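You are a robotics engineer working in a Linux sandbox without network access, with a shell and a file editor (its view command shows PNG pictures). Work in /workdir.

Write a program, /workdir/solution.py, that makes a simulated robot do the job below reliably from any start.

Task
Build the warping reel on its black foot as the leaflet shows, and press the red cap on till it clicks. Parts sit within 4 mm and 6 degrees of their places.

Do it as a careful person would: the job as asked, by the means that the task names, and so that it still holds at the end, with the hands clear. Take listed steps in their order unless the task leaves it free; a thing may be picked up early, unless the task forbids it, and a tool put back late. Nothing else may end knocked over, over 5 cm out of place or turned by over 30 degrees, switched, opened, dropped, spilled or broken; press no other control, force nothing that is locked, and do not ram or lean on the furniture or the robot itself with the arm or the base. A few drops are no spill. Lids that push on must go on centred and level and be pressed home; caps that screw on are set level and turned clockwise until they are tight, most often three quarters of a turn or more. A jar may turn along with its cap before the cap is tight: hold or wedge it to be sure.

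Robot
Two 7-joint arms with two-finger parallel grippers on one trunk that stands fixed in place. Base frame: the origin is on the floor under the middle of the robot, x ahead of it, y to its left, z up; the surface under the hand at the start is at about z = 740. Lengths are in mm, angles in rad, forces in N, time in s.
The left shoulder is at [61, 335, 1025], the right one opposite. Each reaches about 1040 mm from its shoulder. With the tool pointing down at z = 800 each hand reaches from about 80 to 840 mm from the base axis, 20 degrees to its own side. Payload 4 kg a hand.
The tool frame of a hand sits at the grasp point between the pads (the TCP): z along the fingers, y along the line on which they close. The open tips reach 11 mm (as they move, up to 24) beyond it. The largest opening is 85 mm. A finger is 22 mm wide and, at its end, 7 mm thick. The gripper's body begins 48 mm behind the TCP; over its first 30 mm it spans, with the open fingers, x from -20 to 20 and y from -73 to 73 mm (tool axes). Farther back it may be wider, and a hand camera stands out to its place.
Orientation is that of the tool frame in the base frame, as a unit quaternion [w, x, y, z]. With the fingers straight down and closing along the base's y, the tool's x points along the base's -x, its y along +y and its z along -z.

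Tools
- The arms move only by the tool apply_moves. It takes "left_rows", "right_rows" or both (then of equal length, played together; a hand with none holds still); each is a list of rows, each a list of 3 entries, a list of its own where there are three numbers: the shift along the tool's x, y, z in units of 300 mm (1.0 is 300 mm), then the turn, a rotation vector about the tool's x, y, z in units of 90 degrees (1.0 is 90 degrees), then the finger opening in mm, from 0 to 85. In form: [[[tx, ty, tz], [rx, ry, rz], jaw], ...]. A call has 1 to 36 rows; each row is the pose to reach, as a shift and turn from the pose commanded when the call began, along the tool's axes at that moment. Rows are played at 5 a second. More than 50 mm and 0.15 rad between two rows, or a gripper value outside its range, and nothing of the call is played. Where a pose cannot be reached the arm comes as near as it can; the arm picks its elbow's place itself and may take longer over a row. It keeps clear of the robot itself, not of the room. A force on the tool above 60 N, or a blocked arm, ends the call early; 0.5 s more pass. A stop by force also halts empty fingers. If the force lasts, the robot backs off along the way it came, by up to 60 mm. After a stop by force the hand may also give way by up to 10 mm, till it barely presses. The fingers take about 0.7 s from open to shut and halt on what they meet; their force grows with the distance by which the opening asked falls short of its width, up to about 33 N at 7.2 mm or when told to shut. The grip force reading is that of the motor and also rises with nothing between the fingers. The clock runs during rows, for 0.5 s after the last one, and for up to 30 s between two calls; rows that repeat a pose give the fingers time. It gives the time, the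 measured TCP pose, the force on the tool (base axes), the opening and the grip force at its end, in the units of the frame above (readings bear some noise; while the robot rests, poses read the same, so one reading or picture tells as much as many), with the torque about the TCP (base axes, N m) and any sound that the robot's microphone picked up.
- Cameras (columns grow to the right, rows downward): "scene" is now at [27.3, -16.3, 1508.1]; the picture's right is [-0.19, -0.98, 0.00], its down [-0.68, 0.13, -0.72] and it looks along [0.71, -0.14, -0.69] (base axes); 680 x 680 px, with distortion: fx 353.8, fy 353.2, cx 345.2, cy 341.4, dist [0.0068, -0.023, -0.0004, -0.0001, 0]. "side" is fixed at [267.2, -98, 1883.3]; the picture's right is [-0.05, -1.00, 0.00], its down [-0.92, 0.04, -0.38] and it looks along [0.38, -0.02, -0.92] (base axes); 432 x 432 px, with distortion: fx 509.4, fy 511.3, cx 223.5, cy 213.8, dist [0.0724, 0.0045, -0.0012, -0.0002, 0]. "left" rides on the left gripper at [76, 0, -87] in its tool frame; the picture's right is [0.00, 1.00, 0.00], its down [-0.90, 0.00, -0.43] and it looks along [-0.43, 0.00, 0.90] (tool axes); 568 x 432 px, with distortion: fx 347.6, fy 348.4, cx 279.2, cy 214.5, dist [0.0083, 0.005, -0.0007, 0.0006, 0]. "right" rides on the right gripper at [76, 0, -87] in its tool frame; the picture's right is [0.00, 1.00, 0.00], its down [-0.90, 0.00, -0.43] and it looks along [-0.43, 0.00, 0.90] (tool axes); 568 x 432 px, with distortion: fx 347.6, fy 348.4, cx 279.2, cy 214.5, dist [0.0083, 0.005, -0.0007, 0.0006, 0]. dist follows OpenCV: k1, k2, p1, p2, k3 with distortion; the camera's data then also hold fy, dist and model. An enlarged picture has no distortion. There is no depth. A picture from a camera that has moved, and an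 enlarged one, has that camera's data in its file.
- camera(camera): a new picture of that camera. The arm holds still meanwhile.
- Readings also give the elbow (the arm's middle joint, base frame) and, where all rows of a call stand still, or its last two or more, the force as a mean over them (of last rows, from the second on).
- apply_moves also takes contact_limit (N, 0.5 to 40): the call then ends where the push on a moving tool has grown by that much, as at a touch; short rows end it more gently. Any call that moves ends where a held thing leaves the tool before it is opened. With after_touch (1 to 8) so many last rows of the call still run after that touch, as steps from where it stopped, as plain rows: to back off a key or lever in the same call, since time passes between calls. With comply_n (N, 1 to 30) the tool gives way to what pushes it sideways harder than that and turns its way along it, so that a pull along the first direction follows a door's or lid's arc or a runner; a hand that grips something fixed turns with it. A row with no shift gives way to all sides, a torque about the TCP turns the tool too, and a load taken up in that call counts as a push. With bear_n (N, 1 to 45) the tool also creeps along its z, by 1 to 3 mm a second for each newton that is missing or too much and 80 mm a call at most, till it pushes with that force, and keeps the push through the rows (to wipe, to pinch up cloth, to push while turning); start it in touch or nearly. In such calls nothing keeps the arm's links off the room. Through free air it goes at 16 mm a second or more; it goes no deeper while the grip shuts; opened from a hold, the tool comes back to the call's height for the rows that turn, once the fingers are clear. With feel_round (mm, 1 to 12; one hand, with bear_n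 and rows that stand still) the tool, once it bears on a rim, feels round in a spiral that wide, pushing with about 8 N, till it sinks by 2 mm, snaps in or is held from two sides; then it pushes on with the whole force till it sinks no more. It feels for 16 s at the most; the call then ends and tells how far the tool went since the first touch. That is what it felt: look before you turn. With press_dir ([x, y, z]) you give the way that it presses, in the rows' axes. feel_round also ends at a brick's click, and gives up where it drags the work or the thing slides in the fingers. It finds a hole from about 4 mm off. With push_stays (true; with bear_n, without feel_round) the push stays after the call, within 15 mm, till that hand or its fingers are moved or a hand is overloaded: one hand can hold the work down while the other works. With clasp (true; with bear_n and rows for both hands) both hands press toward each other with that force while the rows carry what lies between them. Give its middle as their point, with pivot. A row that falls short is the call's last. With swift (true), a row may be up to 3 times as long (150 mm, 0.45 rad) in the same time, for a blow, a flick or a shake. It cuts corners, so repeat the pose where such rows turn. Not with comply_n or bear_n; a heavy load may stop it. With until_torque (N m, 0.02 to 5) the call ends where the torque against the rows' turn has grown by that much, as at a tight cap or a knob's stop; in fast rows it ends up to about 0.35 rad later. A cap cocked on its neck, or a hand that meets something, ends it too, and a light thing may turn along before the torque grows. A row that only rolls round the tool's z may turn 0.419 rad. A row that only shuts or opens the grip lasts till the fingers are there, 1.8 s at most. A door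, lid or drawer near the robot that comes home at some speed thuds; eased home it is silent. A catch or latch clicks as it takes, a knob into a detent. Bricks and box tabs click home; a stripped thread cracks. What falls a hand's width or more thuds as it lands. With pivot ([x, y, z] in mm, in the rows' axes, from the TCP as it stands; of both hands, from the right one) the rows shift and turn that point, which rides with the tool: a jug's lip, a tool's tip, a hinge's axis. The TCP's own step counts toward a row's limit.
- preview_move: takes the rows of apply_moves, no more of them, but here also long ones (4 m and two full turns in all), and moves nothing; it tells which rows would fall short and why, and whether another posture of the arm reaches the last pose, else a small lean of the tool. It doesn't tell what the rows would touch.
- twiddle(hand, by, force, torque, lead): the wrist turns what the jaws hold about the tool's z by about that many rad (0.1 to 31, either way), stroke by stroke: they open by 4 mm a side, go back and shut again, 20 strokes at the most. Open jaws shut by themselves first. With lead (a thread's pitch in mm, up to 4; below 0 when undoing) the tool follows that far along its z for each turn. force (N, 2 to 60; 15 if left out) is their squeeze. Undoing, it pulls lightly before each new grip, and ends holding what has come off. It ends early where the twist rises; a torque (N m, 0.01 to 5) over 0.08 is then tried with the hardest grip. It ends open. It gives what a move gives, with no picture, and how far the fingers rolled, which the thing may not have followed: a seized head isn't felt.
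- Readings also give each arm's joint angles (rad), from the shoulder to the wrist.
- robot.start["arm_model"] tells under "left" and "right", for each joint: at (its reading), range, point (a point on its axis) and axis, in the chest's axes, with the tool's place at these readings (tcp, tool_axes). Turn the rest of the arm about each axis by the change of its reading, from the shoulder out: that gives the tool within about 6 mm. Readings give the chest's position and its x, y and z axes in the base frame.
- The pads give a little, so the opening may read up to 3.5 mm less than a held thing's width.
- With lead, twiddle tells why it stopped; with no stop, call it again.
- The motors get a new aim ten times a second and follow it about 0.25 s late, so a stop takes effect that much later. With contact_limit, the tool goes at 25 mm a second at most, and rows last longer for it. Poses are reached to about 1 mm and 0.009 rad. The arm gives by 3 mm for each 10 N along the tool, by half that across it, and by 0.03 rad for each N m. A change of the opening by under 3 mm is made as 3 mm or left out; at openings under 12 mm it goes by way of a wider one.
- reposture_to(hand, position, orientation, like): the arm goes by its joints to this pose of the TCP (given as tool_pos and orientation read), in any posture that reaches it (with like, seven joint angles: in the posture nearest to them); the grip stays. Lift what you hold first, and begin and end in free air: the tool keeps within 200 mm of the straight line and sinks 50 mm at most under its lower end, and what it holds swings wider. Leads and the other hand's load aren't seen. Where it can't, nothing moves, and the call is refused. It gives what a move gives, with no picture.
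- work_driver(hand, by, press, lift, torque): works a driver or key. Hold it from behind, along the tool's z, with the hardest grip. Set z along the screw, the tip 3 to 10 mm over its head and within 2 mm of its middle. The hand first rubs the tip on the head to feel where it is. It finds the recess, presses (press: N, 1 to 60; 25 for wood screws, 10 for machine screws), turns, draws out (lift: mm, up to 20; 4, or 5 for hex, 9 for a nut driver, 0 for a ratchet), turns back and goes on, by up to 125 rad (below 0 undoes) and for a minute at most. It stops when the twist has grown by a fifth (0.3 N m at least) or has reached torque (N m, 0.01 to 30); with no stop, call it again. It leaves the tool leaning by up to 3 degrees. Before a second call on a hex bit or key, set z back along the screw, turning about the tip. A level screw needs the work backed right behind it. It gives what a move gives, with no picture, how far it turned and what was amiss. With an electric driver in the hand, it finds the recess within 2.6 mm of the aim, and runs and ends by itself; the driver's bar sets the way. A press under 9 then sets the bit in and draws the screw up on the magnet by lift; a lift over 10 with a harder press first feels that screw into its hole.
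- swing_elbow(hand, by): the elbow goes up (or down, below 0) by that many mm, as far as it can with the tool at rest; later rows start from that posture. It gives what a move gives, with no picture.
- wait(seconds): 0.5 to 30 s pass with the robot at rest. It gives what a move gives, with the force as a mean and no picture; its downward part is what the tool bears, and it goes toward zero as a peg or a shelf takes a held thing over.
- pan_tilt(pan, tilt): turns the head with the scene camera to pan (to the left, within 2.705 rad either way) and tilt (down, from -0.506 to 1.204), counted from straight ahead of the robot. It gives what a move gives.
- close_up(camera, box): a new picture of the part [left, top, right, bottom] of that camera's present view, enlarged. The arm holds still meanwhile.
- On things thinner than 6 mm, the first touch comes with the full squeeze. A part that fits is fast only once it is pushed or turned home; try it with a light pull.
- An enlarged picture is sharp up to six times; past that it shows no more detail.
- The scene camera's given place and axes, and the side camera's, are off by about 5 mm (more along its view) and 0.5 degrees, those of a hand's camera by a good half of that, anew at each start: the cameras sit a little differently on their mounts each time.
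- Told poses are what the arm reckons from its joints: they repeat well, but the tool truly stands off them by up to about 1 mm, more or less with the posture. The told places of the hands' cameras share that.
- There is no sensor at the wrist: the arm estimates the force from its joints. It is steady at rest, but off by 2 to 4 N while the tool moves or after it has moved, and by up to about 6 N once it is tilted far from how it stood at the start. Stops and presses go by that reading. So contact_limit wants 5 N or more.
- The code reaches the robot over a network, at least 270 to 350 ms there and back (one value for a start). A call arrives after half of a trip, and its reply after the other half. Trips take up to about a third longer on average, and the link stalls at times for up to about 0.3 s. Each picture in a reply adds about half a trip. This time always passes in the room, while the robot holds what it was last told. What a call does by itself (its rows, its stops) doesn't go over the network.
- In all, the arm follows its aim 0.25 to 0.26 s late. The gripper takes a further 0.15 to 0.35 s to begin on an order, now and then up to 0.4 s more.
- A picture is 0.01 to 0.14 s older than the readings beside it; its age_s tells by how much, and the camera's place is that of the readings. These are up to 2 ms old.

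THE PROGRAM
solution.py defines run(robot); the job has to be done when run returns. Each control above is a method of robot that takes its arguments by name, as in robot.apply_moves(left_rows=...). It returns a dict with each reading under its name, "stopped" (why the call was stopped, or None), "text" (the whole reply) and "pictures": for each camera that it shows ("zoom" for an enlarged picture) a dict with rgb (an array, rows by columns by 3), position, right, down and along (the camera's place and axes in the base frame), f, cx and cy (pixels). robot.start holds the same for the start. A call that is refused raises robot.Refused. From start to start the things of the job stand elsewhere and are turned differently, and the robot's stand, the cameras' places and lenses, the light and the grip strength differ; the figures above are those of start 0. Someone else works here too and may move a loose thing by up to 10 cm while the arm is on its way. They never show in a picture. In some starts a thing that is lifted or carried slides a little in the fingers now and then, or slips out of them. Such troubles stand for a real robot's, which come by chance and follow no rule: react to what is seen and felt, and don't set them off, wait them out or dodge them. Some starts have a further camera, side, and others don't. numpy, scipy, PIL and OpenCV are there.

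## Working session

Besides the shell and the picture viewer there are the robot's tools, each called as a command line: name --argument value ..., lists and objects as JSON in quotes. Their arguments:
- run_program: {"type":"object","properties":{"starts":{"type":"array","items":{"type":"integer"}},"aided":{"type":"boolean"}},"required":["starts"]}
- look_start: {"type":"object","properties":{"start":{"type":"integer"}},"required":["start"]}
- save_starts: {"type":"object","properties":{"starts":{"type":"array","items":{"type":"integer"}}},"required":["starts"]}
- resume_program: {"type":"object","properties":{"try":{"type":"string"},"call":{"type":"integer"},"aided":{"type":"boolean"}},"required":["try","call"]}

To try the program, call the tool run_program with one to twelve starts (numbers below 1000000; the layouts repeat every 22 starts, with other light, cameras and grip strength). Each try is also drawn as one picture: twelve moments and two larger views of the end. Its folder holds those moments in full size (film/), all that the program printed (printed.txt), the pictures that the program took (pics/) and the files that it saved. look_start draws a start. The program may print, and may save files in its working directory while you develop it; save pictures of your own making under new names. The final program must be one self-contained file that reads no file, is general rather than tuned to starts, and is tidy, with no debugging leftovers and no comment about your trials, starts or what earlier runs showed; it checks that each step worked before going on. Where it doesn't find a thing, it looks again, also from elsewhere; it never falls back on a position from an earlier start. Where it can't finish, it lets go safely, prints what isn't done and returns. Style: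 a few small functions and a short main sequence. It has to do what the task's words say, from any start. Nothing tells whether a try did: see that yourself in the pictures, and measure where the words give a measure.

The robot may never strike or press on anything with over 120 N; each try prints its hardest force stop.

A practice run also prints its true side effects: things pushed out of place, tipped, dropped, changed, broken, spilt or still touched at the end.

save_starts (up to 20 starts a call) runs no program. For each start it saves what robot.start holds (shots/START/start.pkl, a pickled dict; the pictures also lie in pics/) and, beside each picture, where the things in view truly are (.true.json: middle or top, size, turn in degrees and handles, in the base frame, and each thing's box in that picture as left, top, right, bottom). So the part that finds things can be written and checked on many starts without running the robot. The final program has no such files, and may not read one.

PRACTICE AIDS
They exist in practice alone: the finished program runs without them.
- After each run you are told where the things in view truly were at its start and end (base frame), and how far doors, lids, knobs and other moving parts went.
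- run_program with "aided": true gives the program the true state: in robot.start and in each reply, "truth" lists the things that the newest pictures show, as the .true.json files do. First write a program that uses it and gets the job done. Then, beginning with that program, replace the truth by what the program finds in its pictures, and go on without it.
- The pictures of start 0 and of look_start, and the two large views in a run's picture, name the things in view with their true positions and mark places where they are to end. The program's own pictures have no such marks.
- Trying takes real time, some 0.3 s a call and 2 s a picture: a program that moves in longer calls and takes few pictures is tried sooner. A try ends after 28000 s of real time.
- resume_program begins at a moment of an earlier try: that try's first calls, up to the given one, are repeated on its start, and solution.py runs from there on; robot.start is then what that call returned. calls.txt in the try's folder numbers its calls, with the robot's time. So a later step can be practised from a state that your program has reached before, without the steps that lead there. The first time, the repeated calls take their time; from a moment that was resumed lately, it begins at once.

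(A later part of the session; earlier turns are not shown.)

```bash
cd /workdir/dev; cat p1_geom.py p2_vision.py
```

```text
"""Builds the warping reel: ring, lower cross, four staves, upper cross, cap.

Every part is found by its colour and measured by fitting its edges to pictures of a hand camera.
Just before it goes on, the held part and its seat are measured in the same picture.
Lengths are in mm, angles in degrees; a pose is a 4 x 4 matrix in the base frame.
"""
from contextlib import suppress
from functools import cached_property, lru_cache, partial
from itertools import chain, islice, product

import cv2
import numpy as np
from numpy.linalg import inv, norm
from scipy.optimize import least_squares
from scipy.spatial import ConvexHull, KDTree
from scipy.spatial.transform import Rotation

TABLE_Z = 740.0
UP = np.array([0.0, 0.0, 1.0])


# ---------------------------------------------------------------- poses

def frame(at=(0, 0, 0), axes=np.eye(3)):
    pose = np.eye(4)
    pose[:3, :3], pose[:3, 3] = axes, at
    return pose


def shift(x=0.0, y=0.0, z=0.0):
    return frame((x, y, z))


def turn(x=0.0, y=0.0, z=0.0, about=(0, 0, 0)):
    """The turn by a rotation vector about a point."""
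    axes = Rotation.from_rotvec([x, y, z], degrees=True).as_matrix()
    return frame(about - axes @ about, axes)


def turn_of(pose):
    return Rotation.from_matrix(pose[:3, :3]).as_rotvec(degrees=True)


def carry(pose, points):
    return np.asarray(points, float) @ pose[:3, :3].T + pose[:3, 3]


def unit(vectors):
    return vectors / np.maximum(norm(vectors, axis=-1, keepdims=True), 1e-9)


def bearing(vector):
    return np.degrees(np.arctan2(vector[1], vector[0]))


def angle_between(a, b):
    return np.degrees(np.arccos(np.clip(unit(a) @ unit(b), -1, 1)))


def wrapped(angle, period=360.0):
    return (angle + period / 2) % period - period / 2


def between(start, end, share):
    """The pose that lies this share of the straight way from one pose to another."""
    axes = start[:3, :3] @ turn(*(share * turn_of(inv(start) @ end)))[:3, :3]
    return frame(start[:3, 3] + share * (end[:3, 3] - start[:3, 3]), axes)


def span(start, end):
    """How far apart two poses are, with each degree of turn counted as 3 mm."""
    way = inv(start) @ end
    return norm(way[:3, 3]) + 3 * norm(turn_of(way))


def heading_of(tool):
    """The side of the tool that the camera is on."""
    return bearing(tool[:3, 1]) + 90


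def pointing(heading, tilt):
    """Tool axes with the fingers tilted from straight down toward a heading, and the camera on top."""
    return turn(z=heading) @ turn(y=-tilt) @ turn(x=180)


# ---------------------------------------------------------------- shapes

def line(start, end, spacing):
    """Points along a line, each followed by its direction."""
    start, end = np.asarray(start, float), np.asarray(end, float)
    count = max(int(round(norm(end - start) / spacing)), 1)
    points = start + np.outer((np.arange(count) + 0.5) / count, end - start)
    return np.hstack([points, np.tile(unit(end - start), (count, 1))])


def circle(radius, z, x=0.0, count=None):
    """Points round a level circle, each followed by its direction."""
    count = count or int(np.clip(8 * radius, 24, 96))
    angle = np.arange(count) * 2 * np.pi / count
    cos, sin, zero = np.cos(angle), np.sin(angle), np.zeros(count)
    return np.c_[x + radius * cos, radius * sin, zero + z, -sin, cos, zero]


def box(xs, ys, zs):
    return np.array(list(product(xs, ys, zs)), float)


def ball(centre, radius):
    return centre + radius * np.vstack([np.eye(3), -np.eye(3)])


def prism_edges(outline, half_width, spacing):
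    """The edges of an outline in x and z that is drawn out along y."""
    edges = [line((x, -half_width, z), (x, half_width, z), spacing / 1.5) for x, z in outline]
    for (x0, z0), (x1, z1), y in zip(outline * 2, (outline[1:] + outline[:1]) * 2,
                                     np.repeat([-half_width, half_width], len(outline))):
        edges.append(line((x0, y, z0), (x1, y, z1), spacing))
    return np.vstack(edges)


class Shape:
    """A solid made of convex pieces, each given by its corners, with the edges that show in a picture."""

    def __init__(self, pieces, edges=np.empty((0, 6)), name="", colour=""):
        self.pieces, self.sharp_edges, self.name, self.colour = pieces, edges, name, colour
        self.hulls = [ConvexHull(piece) for piece in pieces]
        self.planes = [np.unique(hull.equations.round(4), axis=0) for hull in self.hulls]
        self.corners = np.vstack(pieces)

    @cached_property
    def skin(self):
        """Points on the surface, close enough together to test for collisions."""
        points = [self.corners]
        for hull in self.hulls:
            ends = {tuple(sorted((face[k], face[k - 1]))) for face in hull.simplices for k in range(3)}
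            points += [line(hull.points[a], hull.points[b], 8)[:, :3] for a, b in ends]
        points = np.vstack(points)
        cells = np.unique(np.floor(points / 5), axis=0, return_index=True)[1]
        return np.vstack([self.corners, points[cells]])

    def edges(self, eye):
        return self.sharp_edges

    def gap(self, points):
        """How far each point is outside the solid, or somewhat less."""
        return np.min([(points @ planes[:, :3].T + planes[:, 3]).max(1) for planes in self.planes], axis=0)

    def hides(self, points, eye, swell):
        """Which points lie behind the solid, swollen by a margin, as seen from the eye."""
        hidden = np.zeros(len(points), bool)
        for planes in self.planes:
            outside = points @ planes[:, :3].T + planes[:, 3] - swell
            slope = (eye - points) @ planes[:, :3].T
            crossing = -outside / np.where(np.abs(slope) < 1e-9, 1e-9, slope)
            enter = np.where(slope < 0, crossing, 0).max(1)
            leave = np.where(slope >= 0, crossing, 0.85).min(1)
            hidden |= np.maximum(enter, 0) < np.minimum(leave, 0.85)
        return hidden


class Turned(Shape):
    """A solid of revolution about z, given as convex sections, each a list of (radius, z)."""

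    def __init__(self, sections, bores=(), name="", colour=""):
        self.sections = sections
        pieces = [np.vstack([circle(r, z, count=20)[:, :3] for r, z in section]) for section in sections]
        rims = sorted({rim for section in sections for rim in section} | set(bores))
        super().__init__(pieces, np.vstack([circle(r, z) for r, z in rims]), name, colour)

    def edges(self, eye):
        """The rims, and the outlines of the walls as seen from the eye."""
        edges = [self.sharp_edges]
        for section in self.sections:
            for (r0, z0), (r1, z1) in zip(section, section[1:]):
                cos = (r0 + (r1 - r0) * (eye[2] - z0) / (z1 - z0)) / max(norm(eye[:2]), 1e-6)
                for side in (-1, 1) if abs(cos) < 1 else ():
                    angle = np.arctan2(eye[1], eye[0]) + side * np.arccos(cos)
                    x, y = np.cos(angle), np.sin(angle)
                    spacing = 2.5 if z1 - z0 > 30 else 1.0
                    edges.append(line((r0 * x, r0 * y, z0), (r1 * x, r1 * y, z1), spacing))
        return np.vstack(edges)


class Thing:
    """A shape at a pose; `sure` tells that the pose was measured from close by."""

    def __init__(self, shape, pose):
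        self.shape, self.pose, self.sure = shape, pose, False

    @property
    def at(self):
        return self.pose[:3, 3]

    def gap(self, points):
        """The least distance of these points from the thing, up to 30 mm."""
        local = carry(inv(self.pose), points)
        corners = self.shape.corners
        near = local[((local > corners.min(0) - 30) & (local < corners.max(0) + 30)).all(1)]
        return min(self.shape.gap(near).min(), 30.0) if len(near) else 30.0

    def clearance(self, others):
        skin = carry(self.pose, self.shape.skin)
        gaps = [other.gap(skin) for other in others]
        gaps += [self.gap(carry(other.pose, other.shape.skin)) for other, gap in zip(others, gaps) if gap < 30]
        return min(gaps, default=30.0)

    def corners(self):
        return carry(self.pose, self.shape.corners)

    def lowest(self):
        return self.corners()[:, 2].min()

    def surroundings(self, margin):
        return np.vstack([self.corners() + step for step in ball(0, margin)])

    def hides(self, points, eye, swell):
        back = inv(self.pose)
        return self.shape.hides(carry(back, points), carry(back, eye), swell)


# ---------------------------------------------------------------- the parts of the kit and the hand

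HOLE_X, NOTCH_X = 116.0, 13.7
BOSS_TOP, AXLE_TOP = 26.0, 202.0

FOOT = Turned([[(78, 0), (78, 11), (30.3, 18)], [(30.3, 18), (27, BOSS_TOP)],
               [(5, BOSS_TOP), (5, 190), (4, 191.5)], [(3, 191.5), (3, 200), (2, AXLE_TOP)]],
              name="foot", colour="grey")
RING = Turned([[(26.9, -4), (26.9, 4)]], [(5.3, -4), (5.3, 4)], "bearing ring", "white")
STAVE = Turned([[(2.5, -76), (5, -71), (5, -60)], [(9, -60), (9, 60)], [(5, 60), (5, 71), (2.5, 76)]],
               name="stave", colour="tan")
CAP = Turned([[(11, -9), (11, 4.6), (6.8, 9)]], [(3.3, -9)], "cap", "red")
ARM = Shape([box((-130, -NOTCH_X), (-13, 13), (-9, 9)), box((NOTCH_X, 130), (-13, 13), (-9, 9)),
             box((-20, 20), (-13, 13), (-9, 0))],
            np.vstack([prism_edges([(-130, -9), (130, -9), (130, 9), (NOTCH_X, 9), (NOTCH_X, 0), (-NOTCH_X, 0),
                                    (-NOTCH_X, 9), (-130, 9)], 13, 3)]
                      + [circle(5.6, z, x) for x, top in ((-HOLE_X, 9), (0, 0), (HOLE_X, 9)) for z in (-9, top)]),
            "cross arm", "orange")
ARM_MIDDLE = Shape(ARM.pieces, ARM.sharp_edges[np.abs(ARM.sharp_edges[:, 0]) < 15])
ARM_END = Shape([box((-40, 14), (-13, 13), (-9, 9))],
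                ARM.sharp_edges[ARM.sharp_edges[:, 0] > HOLE_X - 25] - (HOLE_X, 0, 0, 0, 0, 0))
DETAILS = {ARM: ARM_MIDDLE, STAVE: Turned(STAVE.sections[::2])}
AXLE_TIP = Turned([[(5, 188), *FOOT.sections[2][1:]], FOOT.sections[3]])
RACK = Shape([box((-105, 105), (-80, 80), (0, 6)), box((-15, 93), (-55, 55), (6, 24))],
             np.vstack([prism_edges([(-105, 0), (105, 0), (105, 6), (-105, 6)], 80, 5),
                        prism_edges([(-15, 6), (93, 6), (93, 24), (-15, 24)], 55, 5)]), "rack", "tan")
RACK_HOLES = [(x, y, 84.0) for x in (10, 68) for y in (-30, 30)]
LEAFLET = Shape([np.vstack([box((0, 193), (-210, 210), (0,)), box((94, 99), (-210, 210), (265,))])],
                prism_edges([(0, 0), (96, 265)], 210, 8))

CAMERA_MOUNT = shift(76, 0, -87) @ turn(y=-25.5) @ turn(z=90)
UPPER_ARM, FOREARM, WRIST_BEHIND = 420.8, 314.3, 309.5


def tip_reach(opening):
    """How far the finger tips, which move on an arc, reach beyond the TCP."""
    return 23.0 + 57.15 * (np.sqrt(1 - (opening / 114.3 - 0.103) ** 2) - 0.995)


@lru_cache
def finger_tips(opening):
    tip, half = tip_reach(opening), opening / 2
    return Shape([box((-11, 11), (half, half + 7.5), (tip - 38, tip)) * (1, side, 1) for side in (-1, 1)])


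@lru_cache
def hand_body(opening):
    """The hand without its finger tips: links, body, cameras and wrist."""
    tip, half = tip_reach(opening), opening / 2
    link = np.vstack([box((-14, 14), (half + 1, half + 10), (tip - 35,)),
                      box((-14, 14), (half + 1, half + 32), (tip - 48, tip - 57)),
                      box((-20, 20), (5, 62 + opening / 9), (-64, -92))])
    barrel = [np.vstack([circle(r, z, count=10)[:, :3] for z in zs])
              for r, zs in ((42, (-90, -150)), (46, (-150, -260)), (62, (-260, -365)))]
    return Shape([link, link * (1, -1, 1), box((-20, 20), (-25, 25), (-90, -48)), *barrel,
                  carry(CAMERA_MOUNT, box((-20, 20), (-14, 14), (-27, 0))), box((30, 78), (-8, 8), (-130, -100)),
                  box((30, 86), (-48, 48), (-170, -135)), box((-55, -30), (-18, 18), (-120, -76))])


def hand_at(pose, opening):
    return [Thing(finger_tips(round(opening)), pose), Thing(hand_body(round(opening)), pose)]


# ---------------------------------------------------------------- pictures

HUES = {"green": (-0.17, 0.19), "grey": (0.03, 0.03), "tan": (0.19, 0.33), "orange": (0.45, 0.58),
        "red": (0.80, 0.12)}


class View:
    """A picture without distortion, with its camera's pose and the hand that shows in it."""

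    def __init__(self, picture, correction=np.eye(4), hand=()):
        self.f, self.centre, self.hand = picture["f"], np.array([picture["cx"], picture["cy"]]) - 0.5, list(hand)
        self.rgb = np.ascontiguousarray(picture["rgb"]).astype(np.float32)
        if "dist" in picture:
            lens = np.array([[self.f, 0, self.centre[0]], [0, picture["fy"], self.centre[1]], [0, 0, 1]])
            ideal = lens.copy()
            ideal[1, 1] = self.f
            maps = cv2.initUndistortRectifyMap(lens, np.array(picture["dist"]), None, ideal,
                                               self.rgb.shape[1::-1], cv2.CV_32FC1)
            self.rgb = cv2.remap(self.rgb, *maps, cv2.INTER_LINEAR, borderMode=cv2.BORDER_REPLICATE)
        axes = Rotation.from_matrix(np.c_[picture["right"], picture["down"], picture["along"]]).as_matrix()
        self.pose = frame(picture["position"], axes) @ correction
        self.eye, self.slopes = self.pose[:3, 3], {}
        self.table = np.ones(self.rgb.shape[:2], np.float32)

    def keep_to(self, corners):
        """Marks the pixels that show the table, given its corners."""
        grid = np.dstack(np.meshgrid(*(np.arange(size) for size in self.table.shape[::-1])))
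        places, planes = self.on_level(grid[::4, ::4], TABLE_Z)[..., :2], ConvexHull(corners[:, :2]).equations
        inside = (places @ planes[:, :2].T + planes[:, 2]).max(2) < 0
        self.table = cv2.resize(inside.astype(np.float32), self.table.shape[::-1], interpolation=cv2.INTER_NEAREST)
        return self

    def pixels(self, points):
        local = (points - self.eye) @ self.pose[:3, :3]
        return self.f * local[..., :2] / np.maximum(local[..., 2:], 1e-3) + self.centre

    def rays(self, pixels):
        flat = (np.asarray(pixels, float) - self.centre) / self.f
        return unit(np.concatenate([flat, np.ones_like(flat[..., :1])], -1) @ self.pose[:3, :3].T)

    def on_level(self, pixels, z):
        rays = self.rays(pixels)
        return self.eye + rays * (z - self.eye[2]) / np.minimum(rays[..., 2:], -1e-3)

    def shows(self, points, things=()):
        """Which points are in the picture, and hidden neither by these things nor by the hand."""
        pixels = self.pixels(points)
        shown = ((pixels > 4) & (pixels < np.array(self.rgb.shape[1::-1]) - 5)).all(1)
        for thing, swell in [(thing, -0.15) for thing in things] + [(thing, 0.8) for thing in self.hand]:
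            shown[shown] = ~thing.hides(points[shown], self.eye, swell)
        return shown

    @staticmethod
    def sample(image, pixels):
        grid = pixels.astype(np.float32).reshape(len(pixels), -1, 2)
        return cv2.remap(image, grid, None, cv2.INTER_LINEAR).reshape(pixels.shape[:-1] + image.shape[2:])

    def contrast(self, pixels, normals, blur):
        """How sharply the colour changes along each normal, for the brightness there."""
        if blur not in self.slopes:
            soft = cv2.GaussianBlur(self.rgb, (0, 0), blur)
            dx, dy = (cv2.Sobel(soft, -1, *order, scale=blur / 8) for order in ((1, 0), (0, 1)))
            light = cv2.GaussianBlur(soft.mean(2), (0, 0), 3 * blur)[..., None] + 40
            self.slopes[blur] = np.dstack([(dx * dx).sum(2), (dx * dy).sum(2), (dy * dy).sum(2)]) / light ** 2
        xx, xy, yy = np.moveaxis(self.sample(self.slopes[blur], pixels), -1, 0)
        x, y = normals[..., 0], normals[..., 1]
        across = np.sqrt(np.maximum(xx * x * x + 2 * xy * x * y + yy * y * y, 0))
        along = np.sqrt(np.maximum(xx * y * y - 2 * xy * x * y + yy * x * x, 0))
        return np.maximum(across - along, 0)

    @cached_property
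    def colours(self):
        """A mask for each colour of the kit, with the table's green as the measure of the light."""
        logs = np.log(cv2.GaussianBlur(self.rgb, (0, 0), 1.0) + 4)
        hue, light = -np.diff(logs, axis=2), logs.mean(2)
        nearest = np.argmin([norm(hue - value, axis=2) for value in HUES.values()], axis=0)
        table = (nearest == 0) & (light > 3.8)
        table_light = np.log(110)
        if table.mean() > 0.03:
            hue, table_light = hue - 0.6 * (np.median(hue[table], 0) - HUES["green"]), np.median(light[table])
            nearest = np.argmin([norm(hue - value, axis=2) for value in HUES.values()], axis=0)
        masks = {name: nearest == k for k, name in enumerate(HUES)}
        masks["white"] = (norm(hue - (0.03, 0.04), axis=2) < 0.16) & (light > min(table_light + 0.35, 5.3))
        masks["grey"] &= ~masks["white"]
        return {name: mask.astype(np.float32) for name, mask in masks.items()}


# ---------------------------------------------------------------- fitting shapes to pictures

def visible_edges(things, view, others):
    """The points and directions of the things' edges that this view should show."""
    edges = []
    for thing in things:
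        own = thing.shape.edges(carry(inv(thing.pose), view.eye))
        edges.append(np.hstack([carry(thing.pose, own[:, :3]), own[:, 3:] @ thing.pose[:3, :3].T]))
    edges = np.vstack(edges)
    edges = edges[view.shows(edges[:, :3], [*things, *others])]
    return edges[:, :3], edges[:, 3:]


def project_edges(view, points, directions):
    pixels = view.pixels(points)
    along = unit(view.pixels(points + 0.2 * directions) - pixels)
    return pixels, along[..., ::-1] * (1, -1)


def edge_scores(things, views, others, moves, blur=1.0):
    """For each move of the things, the share of their edges that the views bear out."""
    moves, total, count = np.array(moves), 0.0, 0
    for view in views:
        points, directions = visible_edges(things, view, others)
        if len(points):
            thin = slice(None, None, 1 + len(points) * len(moves) // 300000)
            axes = moves[:, :3, :3].transpose(0, 2, 1)
            pixels, normals = project_edges(view, points[thin] @ axes + moves[:, None, :3, 3], directions[thin] @ axes)
            contrast = view.contrast(pixels, normals, blur)
            total += (contrast / (contrast + 0.02)).mean(1) * len(points)
            count += len(points)
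    return np.zeros(len(moves)) + total / max(count, 40)


def edge_score(things, views, others=()):
    return edge_scores(things, views, others, [np.eye(4)])[0]


def likeness(things, views, others=()):
    """Like the edge score, with as much weight on an arm's middle or a stave's pegs as on all of it."""
    details = [Thing(DETAILS[thing.shape], thing.pose) for thing in things if thing.shape in DETAILS]
    score = edge_score(things, views, others)
    return (score + edge_score(details, views, [*things, *others])) / 2 if details else score


def move_all(things, move):
    for thing in things:
        thing.pose = move @ thing.pose


def blur_for(step, point, views):
    """The blur, in pixels, with which a search in steps of this length misses no edge near a point."""
    scale = max(view.f / norm(point - view.eye) for view in views)
    return float(2 ** np.round(np.log2(max(step * scale * 0.6, 1))))


def search(things, views, others, reach, spin=0):
    """Shifts the things on the level by up to `reach`, and turns them, to where their edges show best."""
    step = max(reach / 10, min(1.5 * norm(things[0].at - view.eye) / view.f for view in views))
    offsets = np.arange(-round(reach / step), round(reach / step) + 1) * step
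    steps = np.array(list(product(offsets, offsets, range(-spin, spin + 1))))
    turns = {angle: turn(z=angle, about=things[0].at) for angle in range(-spin, spin + 1)}
    moves = [shift(x, y) @ turns[angle] for x, y, angle in steps]
    scores = edge_scores(things, views, others, moves, blur_for(step, things[0].at, views))
    move_all(things, moves[np.argmax(scores - 0.0004 * norm(steps, axis=1))])


def slide(thing, views, others, reach):
    """Shifts a long thing along its length to where its edges show best."""
    along = thing.pose[:3, np.argmax(thing.shape.corners.max(0))]
    moves = [frame(along * way) for way in sorted(range(-reach, reach + 1), key=abs)]
    move_all([thing], moves[np.argmax(edge_scores([thing], views, others, moves))])


def edge_offsets(view, pixels, normals, window):
    """The way along each normal to the nearest clear edge, and how clear it is."""
    steps = np.arange(-2 * window - 1, 2 * window + 1.1, 0.5)
    contrast = view.contrast(pixels[:, None] + steps[:, None] * normals[:, None], normals[:, None], 1.0)
    before, middle, after = contrast[:, :-4], contrast[:, 2:-2], contrast[:, 4:]
    peak = (middle >= contrast[:, 1:-3]) & (middle > contrast[:, 3:-1])
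    clear = peak * middle ** 2 / (middle ** 2 + 0.02 ** 2)
    rows, best = np.arange(len(pixels)), np.argmax(clear * np.exp(-0.5 * (steps[2:-2] / window) ** 2), axis=1)
    before, middle, after = before[rows, best], middle[rows, best], after[rows, best]
    fine = np.clip(0.5 * (after - before) / np.maximum(2 * middle - before - after, 1e-6), -0.5, 0.5)
    return steps[2:-2][best] + fine, clear[rows, best]


def uncontested(pixels, normals, offsets):
    """Which edge points have found an edge that no other edge of the shape lies clearly nearer to."""
    found = pixels + offsets[:, None] * normals
    near = KDTree(pixels).query(found, 6)[1]
    rivals = np.abs(((found[:, None] - pixels[near]) * normals[near]).sum(2))
    alike = np.abs((normals[near] * normals[:, None]).sum(2)) > 0.9
    return ~(alike & (rivals < np.abs(offsets)[:, None] - 1)).any(1)


def fit(things, views, others, slack, windows=(5, 4, 3, 2, 1.5, 1.5)):
    """Moves the things as one till their edges lie on those in the views; gives the share borne out.

    `slack` tells how far their pose may be off: along x, y, z and about x, y, z.
    """
    slack, moved = np.maximum(np.array(slack, float), 1e-3), np.zeros(6)
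    for window in windows:
        pivot, rows, offsets, weights = things[0].at.copy(), [], [], []
        for view in views:
            points, directions = visible_edges(things, view, others)
            if len(points) < 6:
                continue
            pixels, normals = project_edges(view, points, directions)
            offset, clear = edge_offsets(view, pixels, normals, window)
            slope = np.stack([((view.pixels(points + 0.1 * axis) - pixels) * normals).sum(1) * 10
                              for axis in np.eye(3)], axis=1)
            rows.append(np.hstack([slope, np.radians(np.cross(points - pivot, slope))]))
            offsets.append(offset)
            weights.append(clear * uncontested(pixels, normals, offset) * min(1.0, 100 / len(points)))
        if not rows:
            return 0.0
        rows, offsets, weights, step = np.vstack(rows), np.hstack(offsets), np.hstack(weights), np.zeros(6)
        for spread in (window, window * 0.7, window * 0.5, window * 0.5):
            weighted = rows.T * weights / (1 + ((offsets - rows @ step) / spread) ** 2) ** 2
            step = np.linalg.solve(weighted @ rows + np.diag(slack ** -2), weighted @ offsets - moved / slack ** 2)
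        move_all(things, shift(*step[:3]) @ turn(*step[3:], about=pivot))
        moved += step
    return edge_score(things, views, others)


def refit(thing, views, others, reach, slack, least):
    """Looks for a thing close to its pose, and moves it there if the views bear it out well enough."""
    seen = Thing(thing.shape, thing.pose)
    search([seen], views, others, reach)
    fit([seen], views, others, slack)
    found = likeness([seen], views, others) > least
    if found:
        thing.pose = seen.pose
    return found


def best_of(guesses, views, others, slack, reach, judge=likeness):
    """Fits each guess, and gives the one that the views bear out best, with its score."""
    for guess in guesses:
        search([guess], views, others, reach)
        fit([guess], views, others, slack)
    scores = [judge([guess], views, others) for guess in guesses]
    return guesses[np.argmax(scores)], max(scores)


def colour_share(thing, views, others):
    """The share of the thing's place in the views that has its colour."""
    core = np.vstack([line(piece.mean(0), corner, 3)[:-1, :3] for piece in thing.shape.pieces for corner in piece])
    core, found = carry(thing.pose, core), []
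    for view in views:
        shown = core[view.shows(core, others)]
        if len(shown):
            found += list(view.sample(view.colours[thing.shape.colour], view.pixels(shown)))
    return np.mean(found) if len(found) > 10 else 0.0
```

```bash
cd /workdir/dev; cat p3_find.py p4_hand.py
```

```text
# ---------------------------------------------------------------- finding things in pictures

def flat_map(view, mask, z, centre, half, cell):
    """A mask laid out on a level plane round a centre (rows along x), and the place of each cell."""
    xs, ys = (np.arange(-h, h + 1, cell) + c for h, c in zip(half, centre))
    places = np.dstack([*np.meshgrid(xs, ys, indexing="ij"), np.full((len(xs), len(ys)), z)])
    return view.sample(mask, view.pixels(places)), places


def blobs(mask):
    """The mask's patches as arrays of (column, row), the largest first."""
    _, labels, stats, _ = cv2.connectedComponentsWithStats((mask > 0.5).astype(np.uint8))
    order = 1 + np.argsort(-stats[1:, cv2.CC_STAT_AREA])
    return [np.argwhere(labels == k)[:, ::-1] for k in order[:25] if stats[k, cv2.CC_STAT_AREA] > 12]


def unexplained(view, colour, known):
    """The table's pixels of a colour, but for those of known things of that colour and of the leaflet."""
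    mask = view.colours[colour] * view.table
    cover = np.zeros(mask.shape, np.uint8)
    for thing in known:
        for piece in thing.shape.pieces if thing.shape.colour in (colour, "") else ():
            outline = cv2.convexHull(np.clip(view.pixels(carry(thing.pose, piece)), -9000, 9000).astype(np.int32))
            cv2.fillConvexPoly(cover, outline, 1)
    return mask * (cv2.dilate(cover, np.ones((5, 5), np.uint8)) == 0)


def places_of(view, mask, z):
    """Where the mask's pixels lie on a level, as far as that is within the robot's range."""
    places = view.on_level(np.argwhere(mask > 0.5)[:, ::-1], z)
    return places[(np.abs(places[:, :2] - (650, 0)) < (420, 800)).all(1)]


def table_outline(view):
    """The corners of the green table top."""
    green, places = flat_map(view, view.colours["green"], TABLE_Z, (650, 0), (450, 900), 4)
    patches = blobs(cv2.erode(green, np.ones((3, 3), np.uint8)))
    cells = np.vstack([patch for patch in patches if len(patch) > len(patches[0]) / 20])
    corners = cv2.convexHull(places[cells[:, 1], cells[:, 0], :2].astype(np.float32))[:, 0]
    return np.c_[corners, np.full(len(corners), TABLE_Z)]


def find_foot(view):
    """The black foot: a round dark patch with green all round it."""
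    dark, places = flat_map(view, view.colours["grey"], TABLE_Z + 12, (650, 0), (330, 550), 3)
    green = flat_map(view, view.colours["green"], TABLE_Z + 12, (650, 0), (330, 550), 3)[0]
    radius = np.hypot(*np.mgrid[-34:35, -34:35]) * 3.0
    inside, around = radius < 72, (radius > 86) & (radius < 102)
    match = cv2.filter2D(dark, -1, inside / inside.sum()) * cv2.filter2D(green, -1, around / around.sum())
    foot = Thing(FOOT, shift(*places[np.unravel_index(match.argmax(), match.shape)][:2], TABLE_Z))
    return foot if match.max() > 0.3 and refit(foot, [view], [], 12, (5, 5, 0, 0, 0, 0), 0.3) else None


def find_leaflet(view, foot):
    """The leaflet, from the long pale strip that its lower edge makes on the table behind the foot."""
    pale = np.maximum(view.colours["white"], unexplained(view, "grey", [foot])) * view.table
    strips = best_bars([view], [cv2.morphologyEx(pale, cv2.MORPH_CLOSE, np.ones((5, 5)))], [], TABLE_Z, 420, 30, 0.35)
    guesses = [Thing(LEAFLET, frame(strip[:3, 3]) @ turn(z=wrapped(bearing(strip[:3, 1]), 180)) @ shift(-15))
               for strip in strips]
    guesses = [guess for guess in guesses if carry(inv(guess.pose), foot.at)[0] < -60][:4]
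    return best_of(guesses, [view], [foot], (5, 5, 0, 0, 0, 3), 20)[0] if guesses else None


def best_bars(views, masks, known, z, length, width, least):
    """Where bars of this size lie on a level, as far as the views' masks tell: their poses, the clearest first."""
    cell = max(2.0, length / 130, width / 40)
    covered = np.vstack([places_of(view, mask, z) for view, mask in zip(views, masks)])
    if len(covered) < 70:
        return []
    centre, half = (covered.min(0) + covered.max(0))[:2] / 2, np.ptp(covered, axis=0)[:2] / 2 + 60
    votes, voters = 0.004, 0.01
    for view, mask in zip(views, masks):
        flat, places = flat_map(view, mask, z, centre, half, cell)
        seen = view.shows(places.reshape(-1, 3), known).reshape(flat.shape)
        votes, voters = votes + flat * seen, voters + seen
    level = (votes / voters).astype(np.float32)
    count = int((np.hypot(length, width) / 2 + 16) / cell)
    x, y = np.mgrid[-count:count + 1, -count:count + 1] * cell
    yaws, matches = np.arange(-90, 90, 2.5), []
    for yaw in np.radians(yaws):
        along, across = np.abs(x * np.cos(yaw) + y * np.sin(yaw)), np.abs(y * np.cos(yaw) - x * np.sin(yaw))
        bar = (along < length / 2) & (across < width / 2)
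        rim = (along < length / 2 + 14) & (across < width / 2 + 12) & ~bar
        kernel = (bar / bar.sum() - 0.5 * rim / rim.sum()).astype(np.float32)
        matches.append(cv2.filter2D(level, -1, kernel, borderType=cv2.BORDER_CONSTANT))
    return peaks(places.reshape(-1, 3), yaws, np.reshape(matches, (len(yaws), -1)), length, width, least)


def peaks(places, yaws, matches, length, width, least):
    """The poses of the best matches, given for each yaw and place, that don't overlap one another."""
    yaw_at, match, poses = yaws[np.argmax(matches, 0)], np.max(matches, 0), []
    while match.max() > least and len(poses) < 8:
        poses.append(frame(places[match.argmax()]) @ turn(z=yaw_at[match.argmax()]))
        match[(np.abs(carry(inv(poses[-1]), places))[:, :2] < (length * 0.6, width)).all(1)] = 0
    return poses


def fit_lying(shape, bar, attitudes, views, others):
    """An arm or stave along a bar that was seen on a level; either end may rest on something higher."""
    half, eye = shape.corners.max(), np.mean([view.eye for view in views], axis=0)
    slack = (4, 4, 4, 2, 2, 3) if len(views) > 1 else (4, 4, 0, 0, 0, 3)
    best, most = None, 0.0
    for rises in [(0, 0), (15, 0), (0, 15), (15, 15), (32, 0), (0, 32), (55, 0), (0, 55), (40, 40)]:
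        ends = carry(bar, [(-half, 0, 0), (half, 0, 0)])
        ends += (eye - ends) * np.array(rises)[:, None] / (eye[2] - ends[:, 2:])
        along = unit(ends[1] - ends[0])
        level = frame(ends.mean(0)) @ turn(z=bearing(along)) @ turn(y=-np.degrees(np.arcsin(along[2])))
        guesses = [Thing(shape, level @ attitude) for attitude in attitudes]
        for guess in guesses:
            search([guess], views, others, 8, 3)
            slide(guess, views, others, 60)
        thing, score = best_of(guesses, views, others, slack, 2)
        best, most = (thing, score) if score > most else (best, most)
        if most > 0.7 or len(views) == 1:
            break
    return best if most > (0.5 if len(views) > 1 else 0.4) and colour_share(best, views, others) > 0.5 else None


def spot_arms(views, known):
    masks = [unexplained(view, "orange", known) for view in views]
    bars = [bar @ shift(z=-6) for bar in best_bars(views, masks, known, TABLE_Z + 21, 260, 28, 0.45)]
    attitudes, arms = [shift(z=2 * (roll % 180 > 0)) @ turn(x=roll) for roll in (0, 180, 90, 270)], []
    for k, bar in enumerate(bars):
        others = known + arms + [Thing(ARM, later @ shift(z=-2)) for later in bars[k + 1:]]
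        arm = fit_lying(ARM, bar, attitudes, views, others)
        arms += [arm] if arm and all(other.gap([arm.at]) > 4 for other in arms) else []
    return arms


def spot_lying_staves(views, known, count):
    """Staves are as pale as the boards that they may lie on, so they are looked for by their outlines."""
    view, staves = views[0], []
    wood = unexplained(view, "tan", [thing for thing in known if thing.shape is not RACK])
    places = places_of(view, cv2.morphologyEx(wood, cv2.MORPH_OPEN, np.ones((3, 3))), TABLE_Z + 12)
    places = np.unique(np.round(places / 4), axis=0) * 4
    if len(places) < 20:
        return []
    middle, yaws = view.on_level(np.array(wood.shape[::-1]) / 2, TABLE_Z + 12), np.arange(0, 180, 5)
    moves, blur = [frame(place - middle) for place in places], blur_for(3, middle, [view])
    matches = [edge_scores([Thing(STAVE, frame(middle) @ turn(z=yaw) @ turn(y=90))], [view], [], moves, blur)
               for yaw in yaws]
    for bar in peaks(places, yaws, matches, 120, 14, 0.3):
        staves.append(fit_lying(STAVE, bar, [turn(y=90)], views, known))
    staves = sorted(filter(None, staves), key=lambda stave: -likeness([stave], views, known))
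    return [stave for k, stave in enumerate(staves) if all(other.gap([stave.at]) > 4 for other in staves[:k])][:count]


def round_places(views, shape, known, area):
    """The places of patches of the shape's colour that are about as large as it is, in all the views."""
    def rays(view):
        for patch in blobs(unexplained(view, shape.colour, known)):
            distance = norm(view.on_level(patch.mean(0), TABLE_Z + 11) - view.eye)
            if 0.2 < len(patch) * (distance / view.f) ** 2 / area < 2.2:
                yield view.rays(patch.mean(0))

    places = []
    for bundle in product(*(list(islice(rays(view), 4)) for view in views)):
        across = [np.eye(3) - np.outer(ray, ray) for ray in bundle]
        level = 1e-4 * np.outer(UP, UP)
        place = np.linalg.solve(sum(across) + level, sum(plane @ view.eye for plane, view in zip(across, views))
                                + level @ UP * (TABLE_Z + 11))
        if -15 < place[2] - TABLE_Z < 220 and norm(across[0] @ (place - views[0].eye)) < 8:
            places.append(place)
    return places


def spot_ring(views, known):
    """The ring; in bright light its patch may merge with a board in one of the views."""
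    slack = (4, 4, 5, 10, 10, 0) if len(views) > 1 else (4, 4, 0, 0, 0, 0)
    places = round_places(views, RING, known, 2300)
    places += [place for view in views if len(views) > 1 for place in round_places([view], RING, known, 2300)]
    if not places:
        return []
    ring, score = best_of([Thing(RING, frame(place)) for place in places], views, known, slack, 14)
    if len(views) > 1:
        leans = [(0, 0)] + list(product((10, 25), range(0, 360, 90)))
        ring, score = best_of(leaning(RING, ring.at, leans), views, known, slack, 2)
    return [ring] if score > 0.45 and colour_share(ring, views, known) > 0.45 else []


def spot_cap(views, known):
    """The cap; it may lie any way up, so many attitudes are tried."""
    places = round_places(views, CAP, known, 420)
    if not places or len(views) == 1:
        return [Thing(CAP, frame(place)) for place in places[:1]]
    leans = [(0, 0), (180, 0)] + [(tilt, heading) for tilt, step in ((25, 60), (50, 40), (88, 20), (150, 60))
                                  for heading in range(0, 360, step)]
    guesses = leaning(CAP, places[0], leans)
    guesses.sort(key=lambda cap: -edge_scores([cap], views, known, [np.eye(4)], blur_for(1.5, cap.at, views))[0])
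    cap, score = best_of(guesses[:10], views, known, (2, 2, 2, 20, 20, 20), 2)
    return [cap] if score > 0.4 and colour_share(cap, views, known) > 0.5 else []


def leaning(shape, place, leans):
    return [Thing(shape, frame(place) @ turn(z=heading) @ turn(y=tilt)) for tilt, heading in leans]


def rack_score(racks, views, others):
    """Like the edge score, with something added for staves that stand in the rack's holes."""
    staves = [Thing(STAVE, racks[0].pose @ shift(*hole)) for hole in RACK_HOLES]
    return edge_score(racks, views, others) + edge_scores(staves, views, [*racks, *others], [np.eye(4)], 2.0)[0] / 3


def find_rack(view, known):
    """The stave rack: a pale wooden plate with a block on it."""
    wood = cv2.morphologyEx(unexplained(view, "tan", known), cv2.MORPH_OPEN, np.ones((3, 3)))
    plates = best_bars([view], [wood], known, TABLE_Z + 6, 210, 160, 0.45)[:3]
    guesses = [Thing(RACK, plate @ shift(z=-6) @ turn(z=yaw)) for plate in plates for yaw in (0, 90, 180, 270)]
    if not guesses:
        return None
    for guess in guesses:
        search([guess], [view], known, 20, 12)
    rack, score = best_of(guesses, [view], known, (4, 4, 0, 0, 0, 3), 4, rack_score)
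    return rack if score > 0.55 else None


def staves_in(rack, views, known):
    """The staves that stand in the rack."""
    staves = [Thing(STAVE, rack.pose @ shift(*hole)) for hole in RACK_HOLES]
    for stave in sorted(staves, key=lambda stave: norm(stave.at - views[0].eye)):
        others = known + [other for other in staves if other is not stave]
        if not refit(stave, views, others, 0, (1, 1, 1, 1, 1, 0), 0.45) or colour_share(stave, views, others) < 0.6:
            staves.remove(stave)
    return staves


# ---------------------------------------------------------------- the hands

class Trouble(Exception):
    """A step went wrong, and has to be tried afresh."""


class Slipped(Trouble):
    """A part has left the fingers."""


def width_across(shape, tool):
    """How wide a part is between the fingers, given the tool's pose in the part's own axes."""
    return {RING: 54, STAVE: 18, CAP: 22}.get(shape) or (26 if abs(tool[1, 1]) > 0.7 else 18)


class Hand:
    """One arm with its gripper and its camera. Both hands share the newest readings."""

    def __init__(self, robot, name, readings):
        self.robot, self.name, self.readings = robot, name, readings
        self.side = 1 if name == "left" else -1
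        self.shoulder = np.array(readings["chest position"]) + robot.start["arm_model"][name]["point"][1]
        self.aim, self.opening = self.pose, 85.0
        self.correction = np.eye(4)
        self.held, self.grip, self.heard = None, None, set()
        self.rest = shift(400, 560 * self.side, 1030) @ pointing(30 * self.side, 15)

    @property
    def pose(self):
        w, x, y, z = self.readings[self.name + "_orientation"]
        return frame(self.readings[self.name + "_tool_pos"], Rotation.from_quat([x, y, z, w]).as_matrix())

    @property
    def width(self):
        return self.readings[self.name + "_gripper_width"]

    def note(self, reply):
        self.readings.update(reply)
        self.heard |= {sound for sound in ("snap", "click") if sound in reply["text"]}
        if self.held:
            self.held.pose = self.pose @ self.grip
        return reply

    def play(self, poses, **options):
        """Plays the poses as rows; tells whether they ran to the end."""
        rows = []
        for pose in poses:
            way = inv(self.aim) @ pose
            rows.append([list(way[:3, 3] / 300), list(turn_of(way) / 90), float(self.opening)])
        reply = self.note(self.robot.apply_moves(**{self.name + "_rows": rows}, **options))
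        miss = inv(poses[-1]) @ self.pose
        arrived = not reply["stopped"] and norm(miss[:3, 3]) < 5 and norm(turn_of(miss)) < 3
        if arrived and "bear_n" not in options:
            self.aim = poses[-1]
        else:
            self.aim = frame(self.pose[:3, 3], poses[-1][:3, :3]) if norm(turn_of(miss)) < 1 else self.pose
        if self.held and (self.width < width_across(self.held.shape, inv(self.grip)) - 5
                          or "left the tool" in str(reply["stopped"])):
            part, self.held = self.held, None
            raise Slipped(f"the {part.shape.name} slipped out of the fingers")
        return arrived

    def move(self, *targets, step=45.0, pause=0):
        """Moves straight from pose to pose, starting and ending softly; tells whether it got there."""
        poses = []
        for start, end in zip((self.aim, *targets), targets):
            way = inv(start) @ end
            count = int(np.ceil(1.57 * max(norm(way[:3, 3]) / step, norm(turn_of(way)) / 8) - 0.01))
            poses += [between(start, end, (1 - np.cos(np.pi * (k + 1) / count)) / 2) for k in range(count)]
            poses += [end] * (count > 0 and end is not targets[-1])
        poses += [targets[-1]] * pause
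        return all(self.play(poses[k:k + 36]) for k in range(0, len(poses), 36))

    def feel(self, way, force, speed=25.0):
        """Shifts along a vector till the push grows by a force; tells whether the way was free."""
        count = min(int(np.ceil(norm(way) / (speed / 5))), 36)
        return self.play([shift(*way * (k + 1) / count) @ self.aim for k in range(count)], contact_limit=force)

    def press(self, force, **options):
        """Pushes straight down with a force."""
        self.play([self.aim] * 6, bear_n=force, press_dir=list(-self.aim[2, :3]), **options)

    def settle(self, target, within=0.35):
        """Corrects what the arm's joints leave over, till the measured pose is the target."""
        for gain in (1.0, 0.8, 0.7, 0.7, 0.6):
            miss = inv(self.pose) @ target
            if norm(miss[:3, 3]) < within and norm(turn_of(miss)) < 0.4:
                return
            self.play([between(self.aim, self.aim @ miss, gain)] * 2)

    def set_fingers(self, opening):
        self.opening = opening
        self.play([self.aim] * 3)

    def facing(self, pose):
        """How far the tool is rolled from having its camera away from the shoulder."""
        return wrapped(heading_of(pose) - self.outward(pose[:3, 3] - WRIST_BEHIND * pose[:3, 2]))

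    def reaches(self, pose, spare=17.0):
        """Whether the arm, with its elbow up, gets to a pose with some reach to spare."""
        wrist = pose[:3, 3] - WRIST_BEHIND * pose[:3, 2] - self.shoulder
        length = norm(wrist)
        if not 260 + spare < length < UPPER_ARM + FOREARM - spare or wrist[0] < 140:
            return False
        along = (length ** 2 + FOREARM ** 2 - UPPER_ARM ** 2) / (2 * length)
        forearm = along * unit(wrist) - np.sqrt(FOREARM ** 2 - along ** 2) * unit(UP - wrist * wrist[2] / length ** 2)
        return angle_between(forearm, pose[:3, 2]) < 120 - spare / 2 and abs(self.facing(pose)) < 160 - spare

    def outward(self, point):
        """The heading from the shoulder to a point."""
        return bearing(point - self.shoulder)

    def solids(self, pose, opening=None):
        """The hand at a pose with what it holds, or empty with a given opening."""
        if opening is not None:
            return hand_at(pose, opening)
        if self.held:
            return [*hand_at(pose, self.width), Thing(self.held.shape, pose @ self.grip)]
        return hand_at(pose, self.opening)

    def clearance(self, pose, things, opening=None):
        """The least distance of the hand at a pose, and of what it holds, from the things and the table."""
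        return min(min(solid.clearance(things), solid.lowest() - TABLE_Z) for solid in self.solids(pose, opening))

    def at_height(self, pose, height):
        """The pose with its lowest point this high over the table, drawn in as far as the arm's reach requires."""
        rise = TABLE_Z + height - min(solid.lowest() for solid in self.solids(pose))
        pose = shift(z=rise if self.held else max(rise, 0)) @ pose
        inward = unit((self.shoulder - pose[:3, 3] + WRIST_BEHIND * pose[:3, 2]) * (1, 1, 0))
        drawn = (frame(inward * way) @ pose for way in range(0, 200, 10))
        return next((near for near in drawn if self.reaches(near)), pose)

    def route(self, target, things):
        """A way to the target that keeps clear of the things: high with an empty hand, and low with a load."""
        start = self.aim
        ends = [(pose, self.clearance(pose, things)) for pose in (start, target)]

        def free(*poses):
            for a, b in zip(poses, poses[1:]):
                count = int(np.ceil(span(a, b) / 14))
                for k in sorted(range(1, count + 1), key=lambda k: -(k & -k)):
                    pose = between(a, b, k / count)
                    margin = min(16, *(gap - 1.5 + 0.04 * span(end, pose) for end, gap in ends))
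                    if not (self.reaches(pose, 6) or span(start, pose) < 60) or self.clearance(pose, things) < margin:
                        return False
            return True

        def exits(pose, height):
            steps = [-way * pose[:3, 2] for way in (0, 50, 110)]
            steps += [carry(turn(z=heading_of(pose) + swing), (way, 0, 0))
                      for way in (50, 100, 160) for swing in (180, 135, -135, 90, -90, 0)]
            ways = ([pose, frame(step) @ pose, self.at_height(frame(step) @ pose, height)] for step in steps)
            return (way for way in ways if free(*way))

        if span(start, target) < 260 and free(start, target):
            return [target]
        for height in (55, 90, 130, 175, 220, 270) if self.held else (225, 270, 180, 130):
            for leave in islice(exits(start, height), 2):
                for arrive in exits(target, height):
                    a, b = leave[-1], arrive[-1]
                    middle = (a[:3, 3] + b[:3, 3]) / 2
                    neutral = [frame(middle) @ pointing(self.outward(middle), 25)]
                    via = neutral if abs(self.facing(a) - self.facing(b)) > 160 else []
                    if free(a, *via, b):
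                        return leave[1:] + via + arrive[::-1]
        raise Trouble(f"there is no free way for the {self.name} hand")

    def travel(self, target, things, pause=0):
        if not self.move(*self.route(target, things), step=32 if self.held else 48, pause=pause):
            raise Trouble(f"the {self.name} hand was held up on its way")
        if self.readings[self.name + "_elbow"][2] < self.shoulder[2] + 60:
            with suppress(self.robot.Refused):
                self.note(self.robot.swing_elbow(hand=self.name, by=200))

    def straighten(self):
        """Goes to the rest pose by the joints, with the elbow up and the wrist unwound."""
        x, y, z, w = Rotation.from_matrix(self.rest[:3, :3]).as_quat()
        posture = [-0.6 * self.side, 0.1, 0.0, 1.9, 0.0, 0.85, 0.0]
        if np.abs(np.array(self.readings[self.name + "_joint angles"]) - posture).max() > 0.45:
            with suppress(self.robot.Refused):
                self.note(self.robot.reposture_to(hand=self.name, position=list(self.rest[:3, 3]),
                                                  orientation=[w, x, y, z], like=posture))
                self.aim = self.pose

    def park(self, things):
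        if span(self.aim, self.rest) > 20:
            self.travel(self.rest, things)
            self.straighten()

    def camera_pose(self, pose):
        return pose @ CAMERA_MOUNT @ self.correction

    def view(self, points=None):
        """A picture from the hand's camera: whole, or enlarged to show some points."""
        whole = self.robot.start["pictures"][self.name]
        part = points is not None and zoom_box(whole, self.camera_pose(self.pose), points)
        if part and part[2] - part[0] < 0.9 * whole["rgb"].shape[1]:
            picture = self.robot.close_up(camera=self.name, box=part)["pictures"]["zoom"]
        else:
            picture = self.robot.camera(camera=self.name)["pictures"][self.name]
        return View(picture, self.correction, hand_at(self.pose, self.width))

    def viewpoints(self, point, things, distances, tilts=(28, 40, 15, 55), swing=0.0, sidestep=0.0):
        """A pose from which the camera sees the point, or two that step aside by a share of the distance, or none."""
        for distance, tilt, off in product(distances, tilts, (0, 25, -25, 50, -50, 80, -80)):
            pose = pointing(self.outward(point) + swing + off, tilt)
            camera = self.camera_pose(pose)
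            pose[:3, 3] = point - camera[:3, 3] - distance * unit(camera[:3, 2] - 0.1 * camera[:3, 1])
            stands = [pose @ shift(y=y * distance) for y in {-sidestep, sidestep}]
            if all(self.reaches(stand) and self.clearance(stand, things) > 20 and not any(
                    thing.hides(np.array([point]), self.camera_pose(stand)[:3, 3], 6)[0] for thing in things
                    if thing.gap([point]) > 8) for stand in stands):
                return sorted(stands, key=lambda stand: norm(stand[:3, 3] - self.aim[:3, 3]))
        return []


def zoom_box(picture, camera_pose, points):
    """The part of a camera's picture that shows these points."""
    size, local = np.array(picture["rgb"].shape[1::-1]), carry(inv(camera_pose), points)
    pixels = picture["f"] * local[:, :2] / np.maximum(local[:, 2:], 1) + (picture["cx"], picture["cy"])
    half = size / 2 * np.clip((np.ptp(pixels, axis=0) / size).max(), 1 / 6, 1)
    middle = np.clip((pixels.min(0) + pixels.max(0)) / 2, half, size - half)
    return [int(round(value)) for value in (*(middle - half), *(middle + half))]
```

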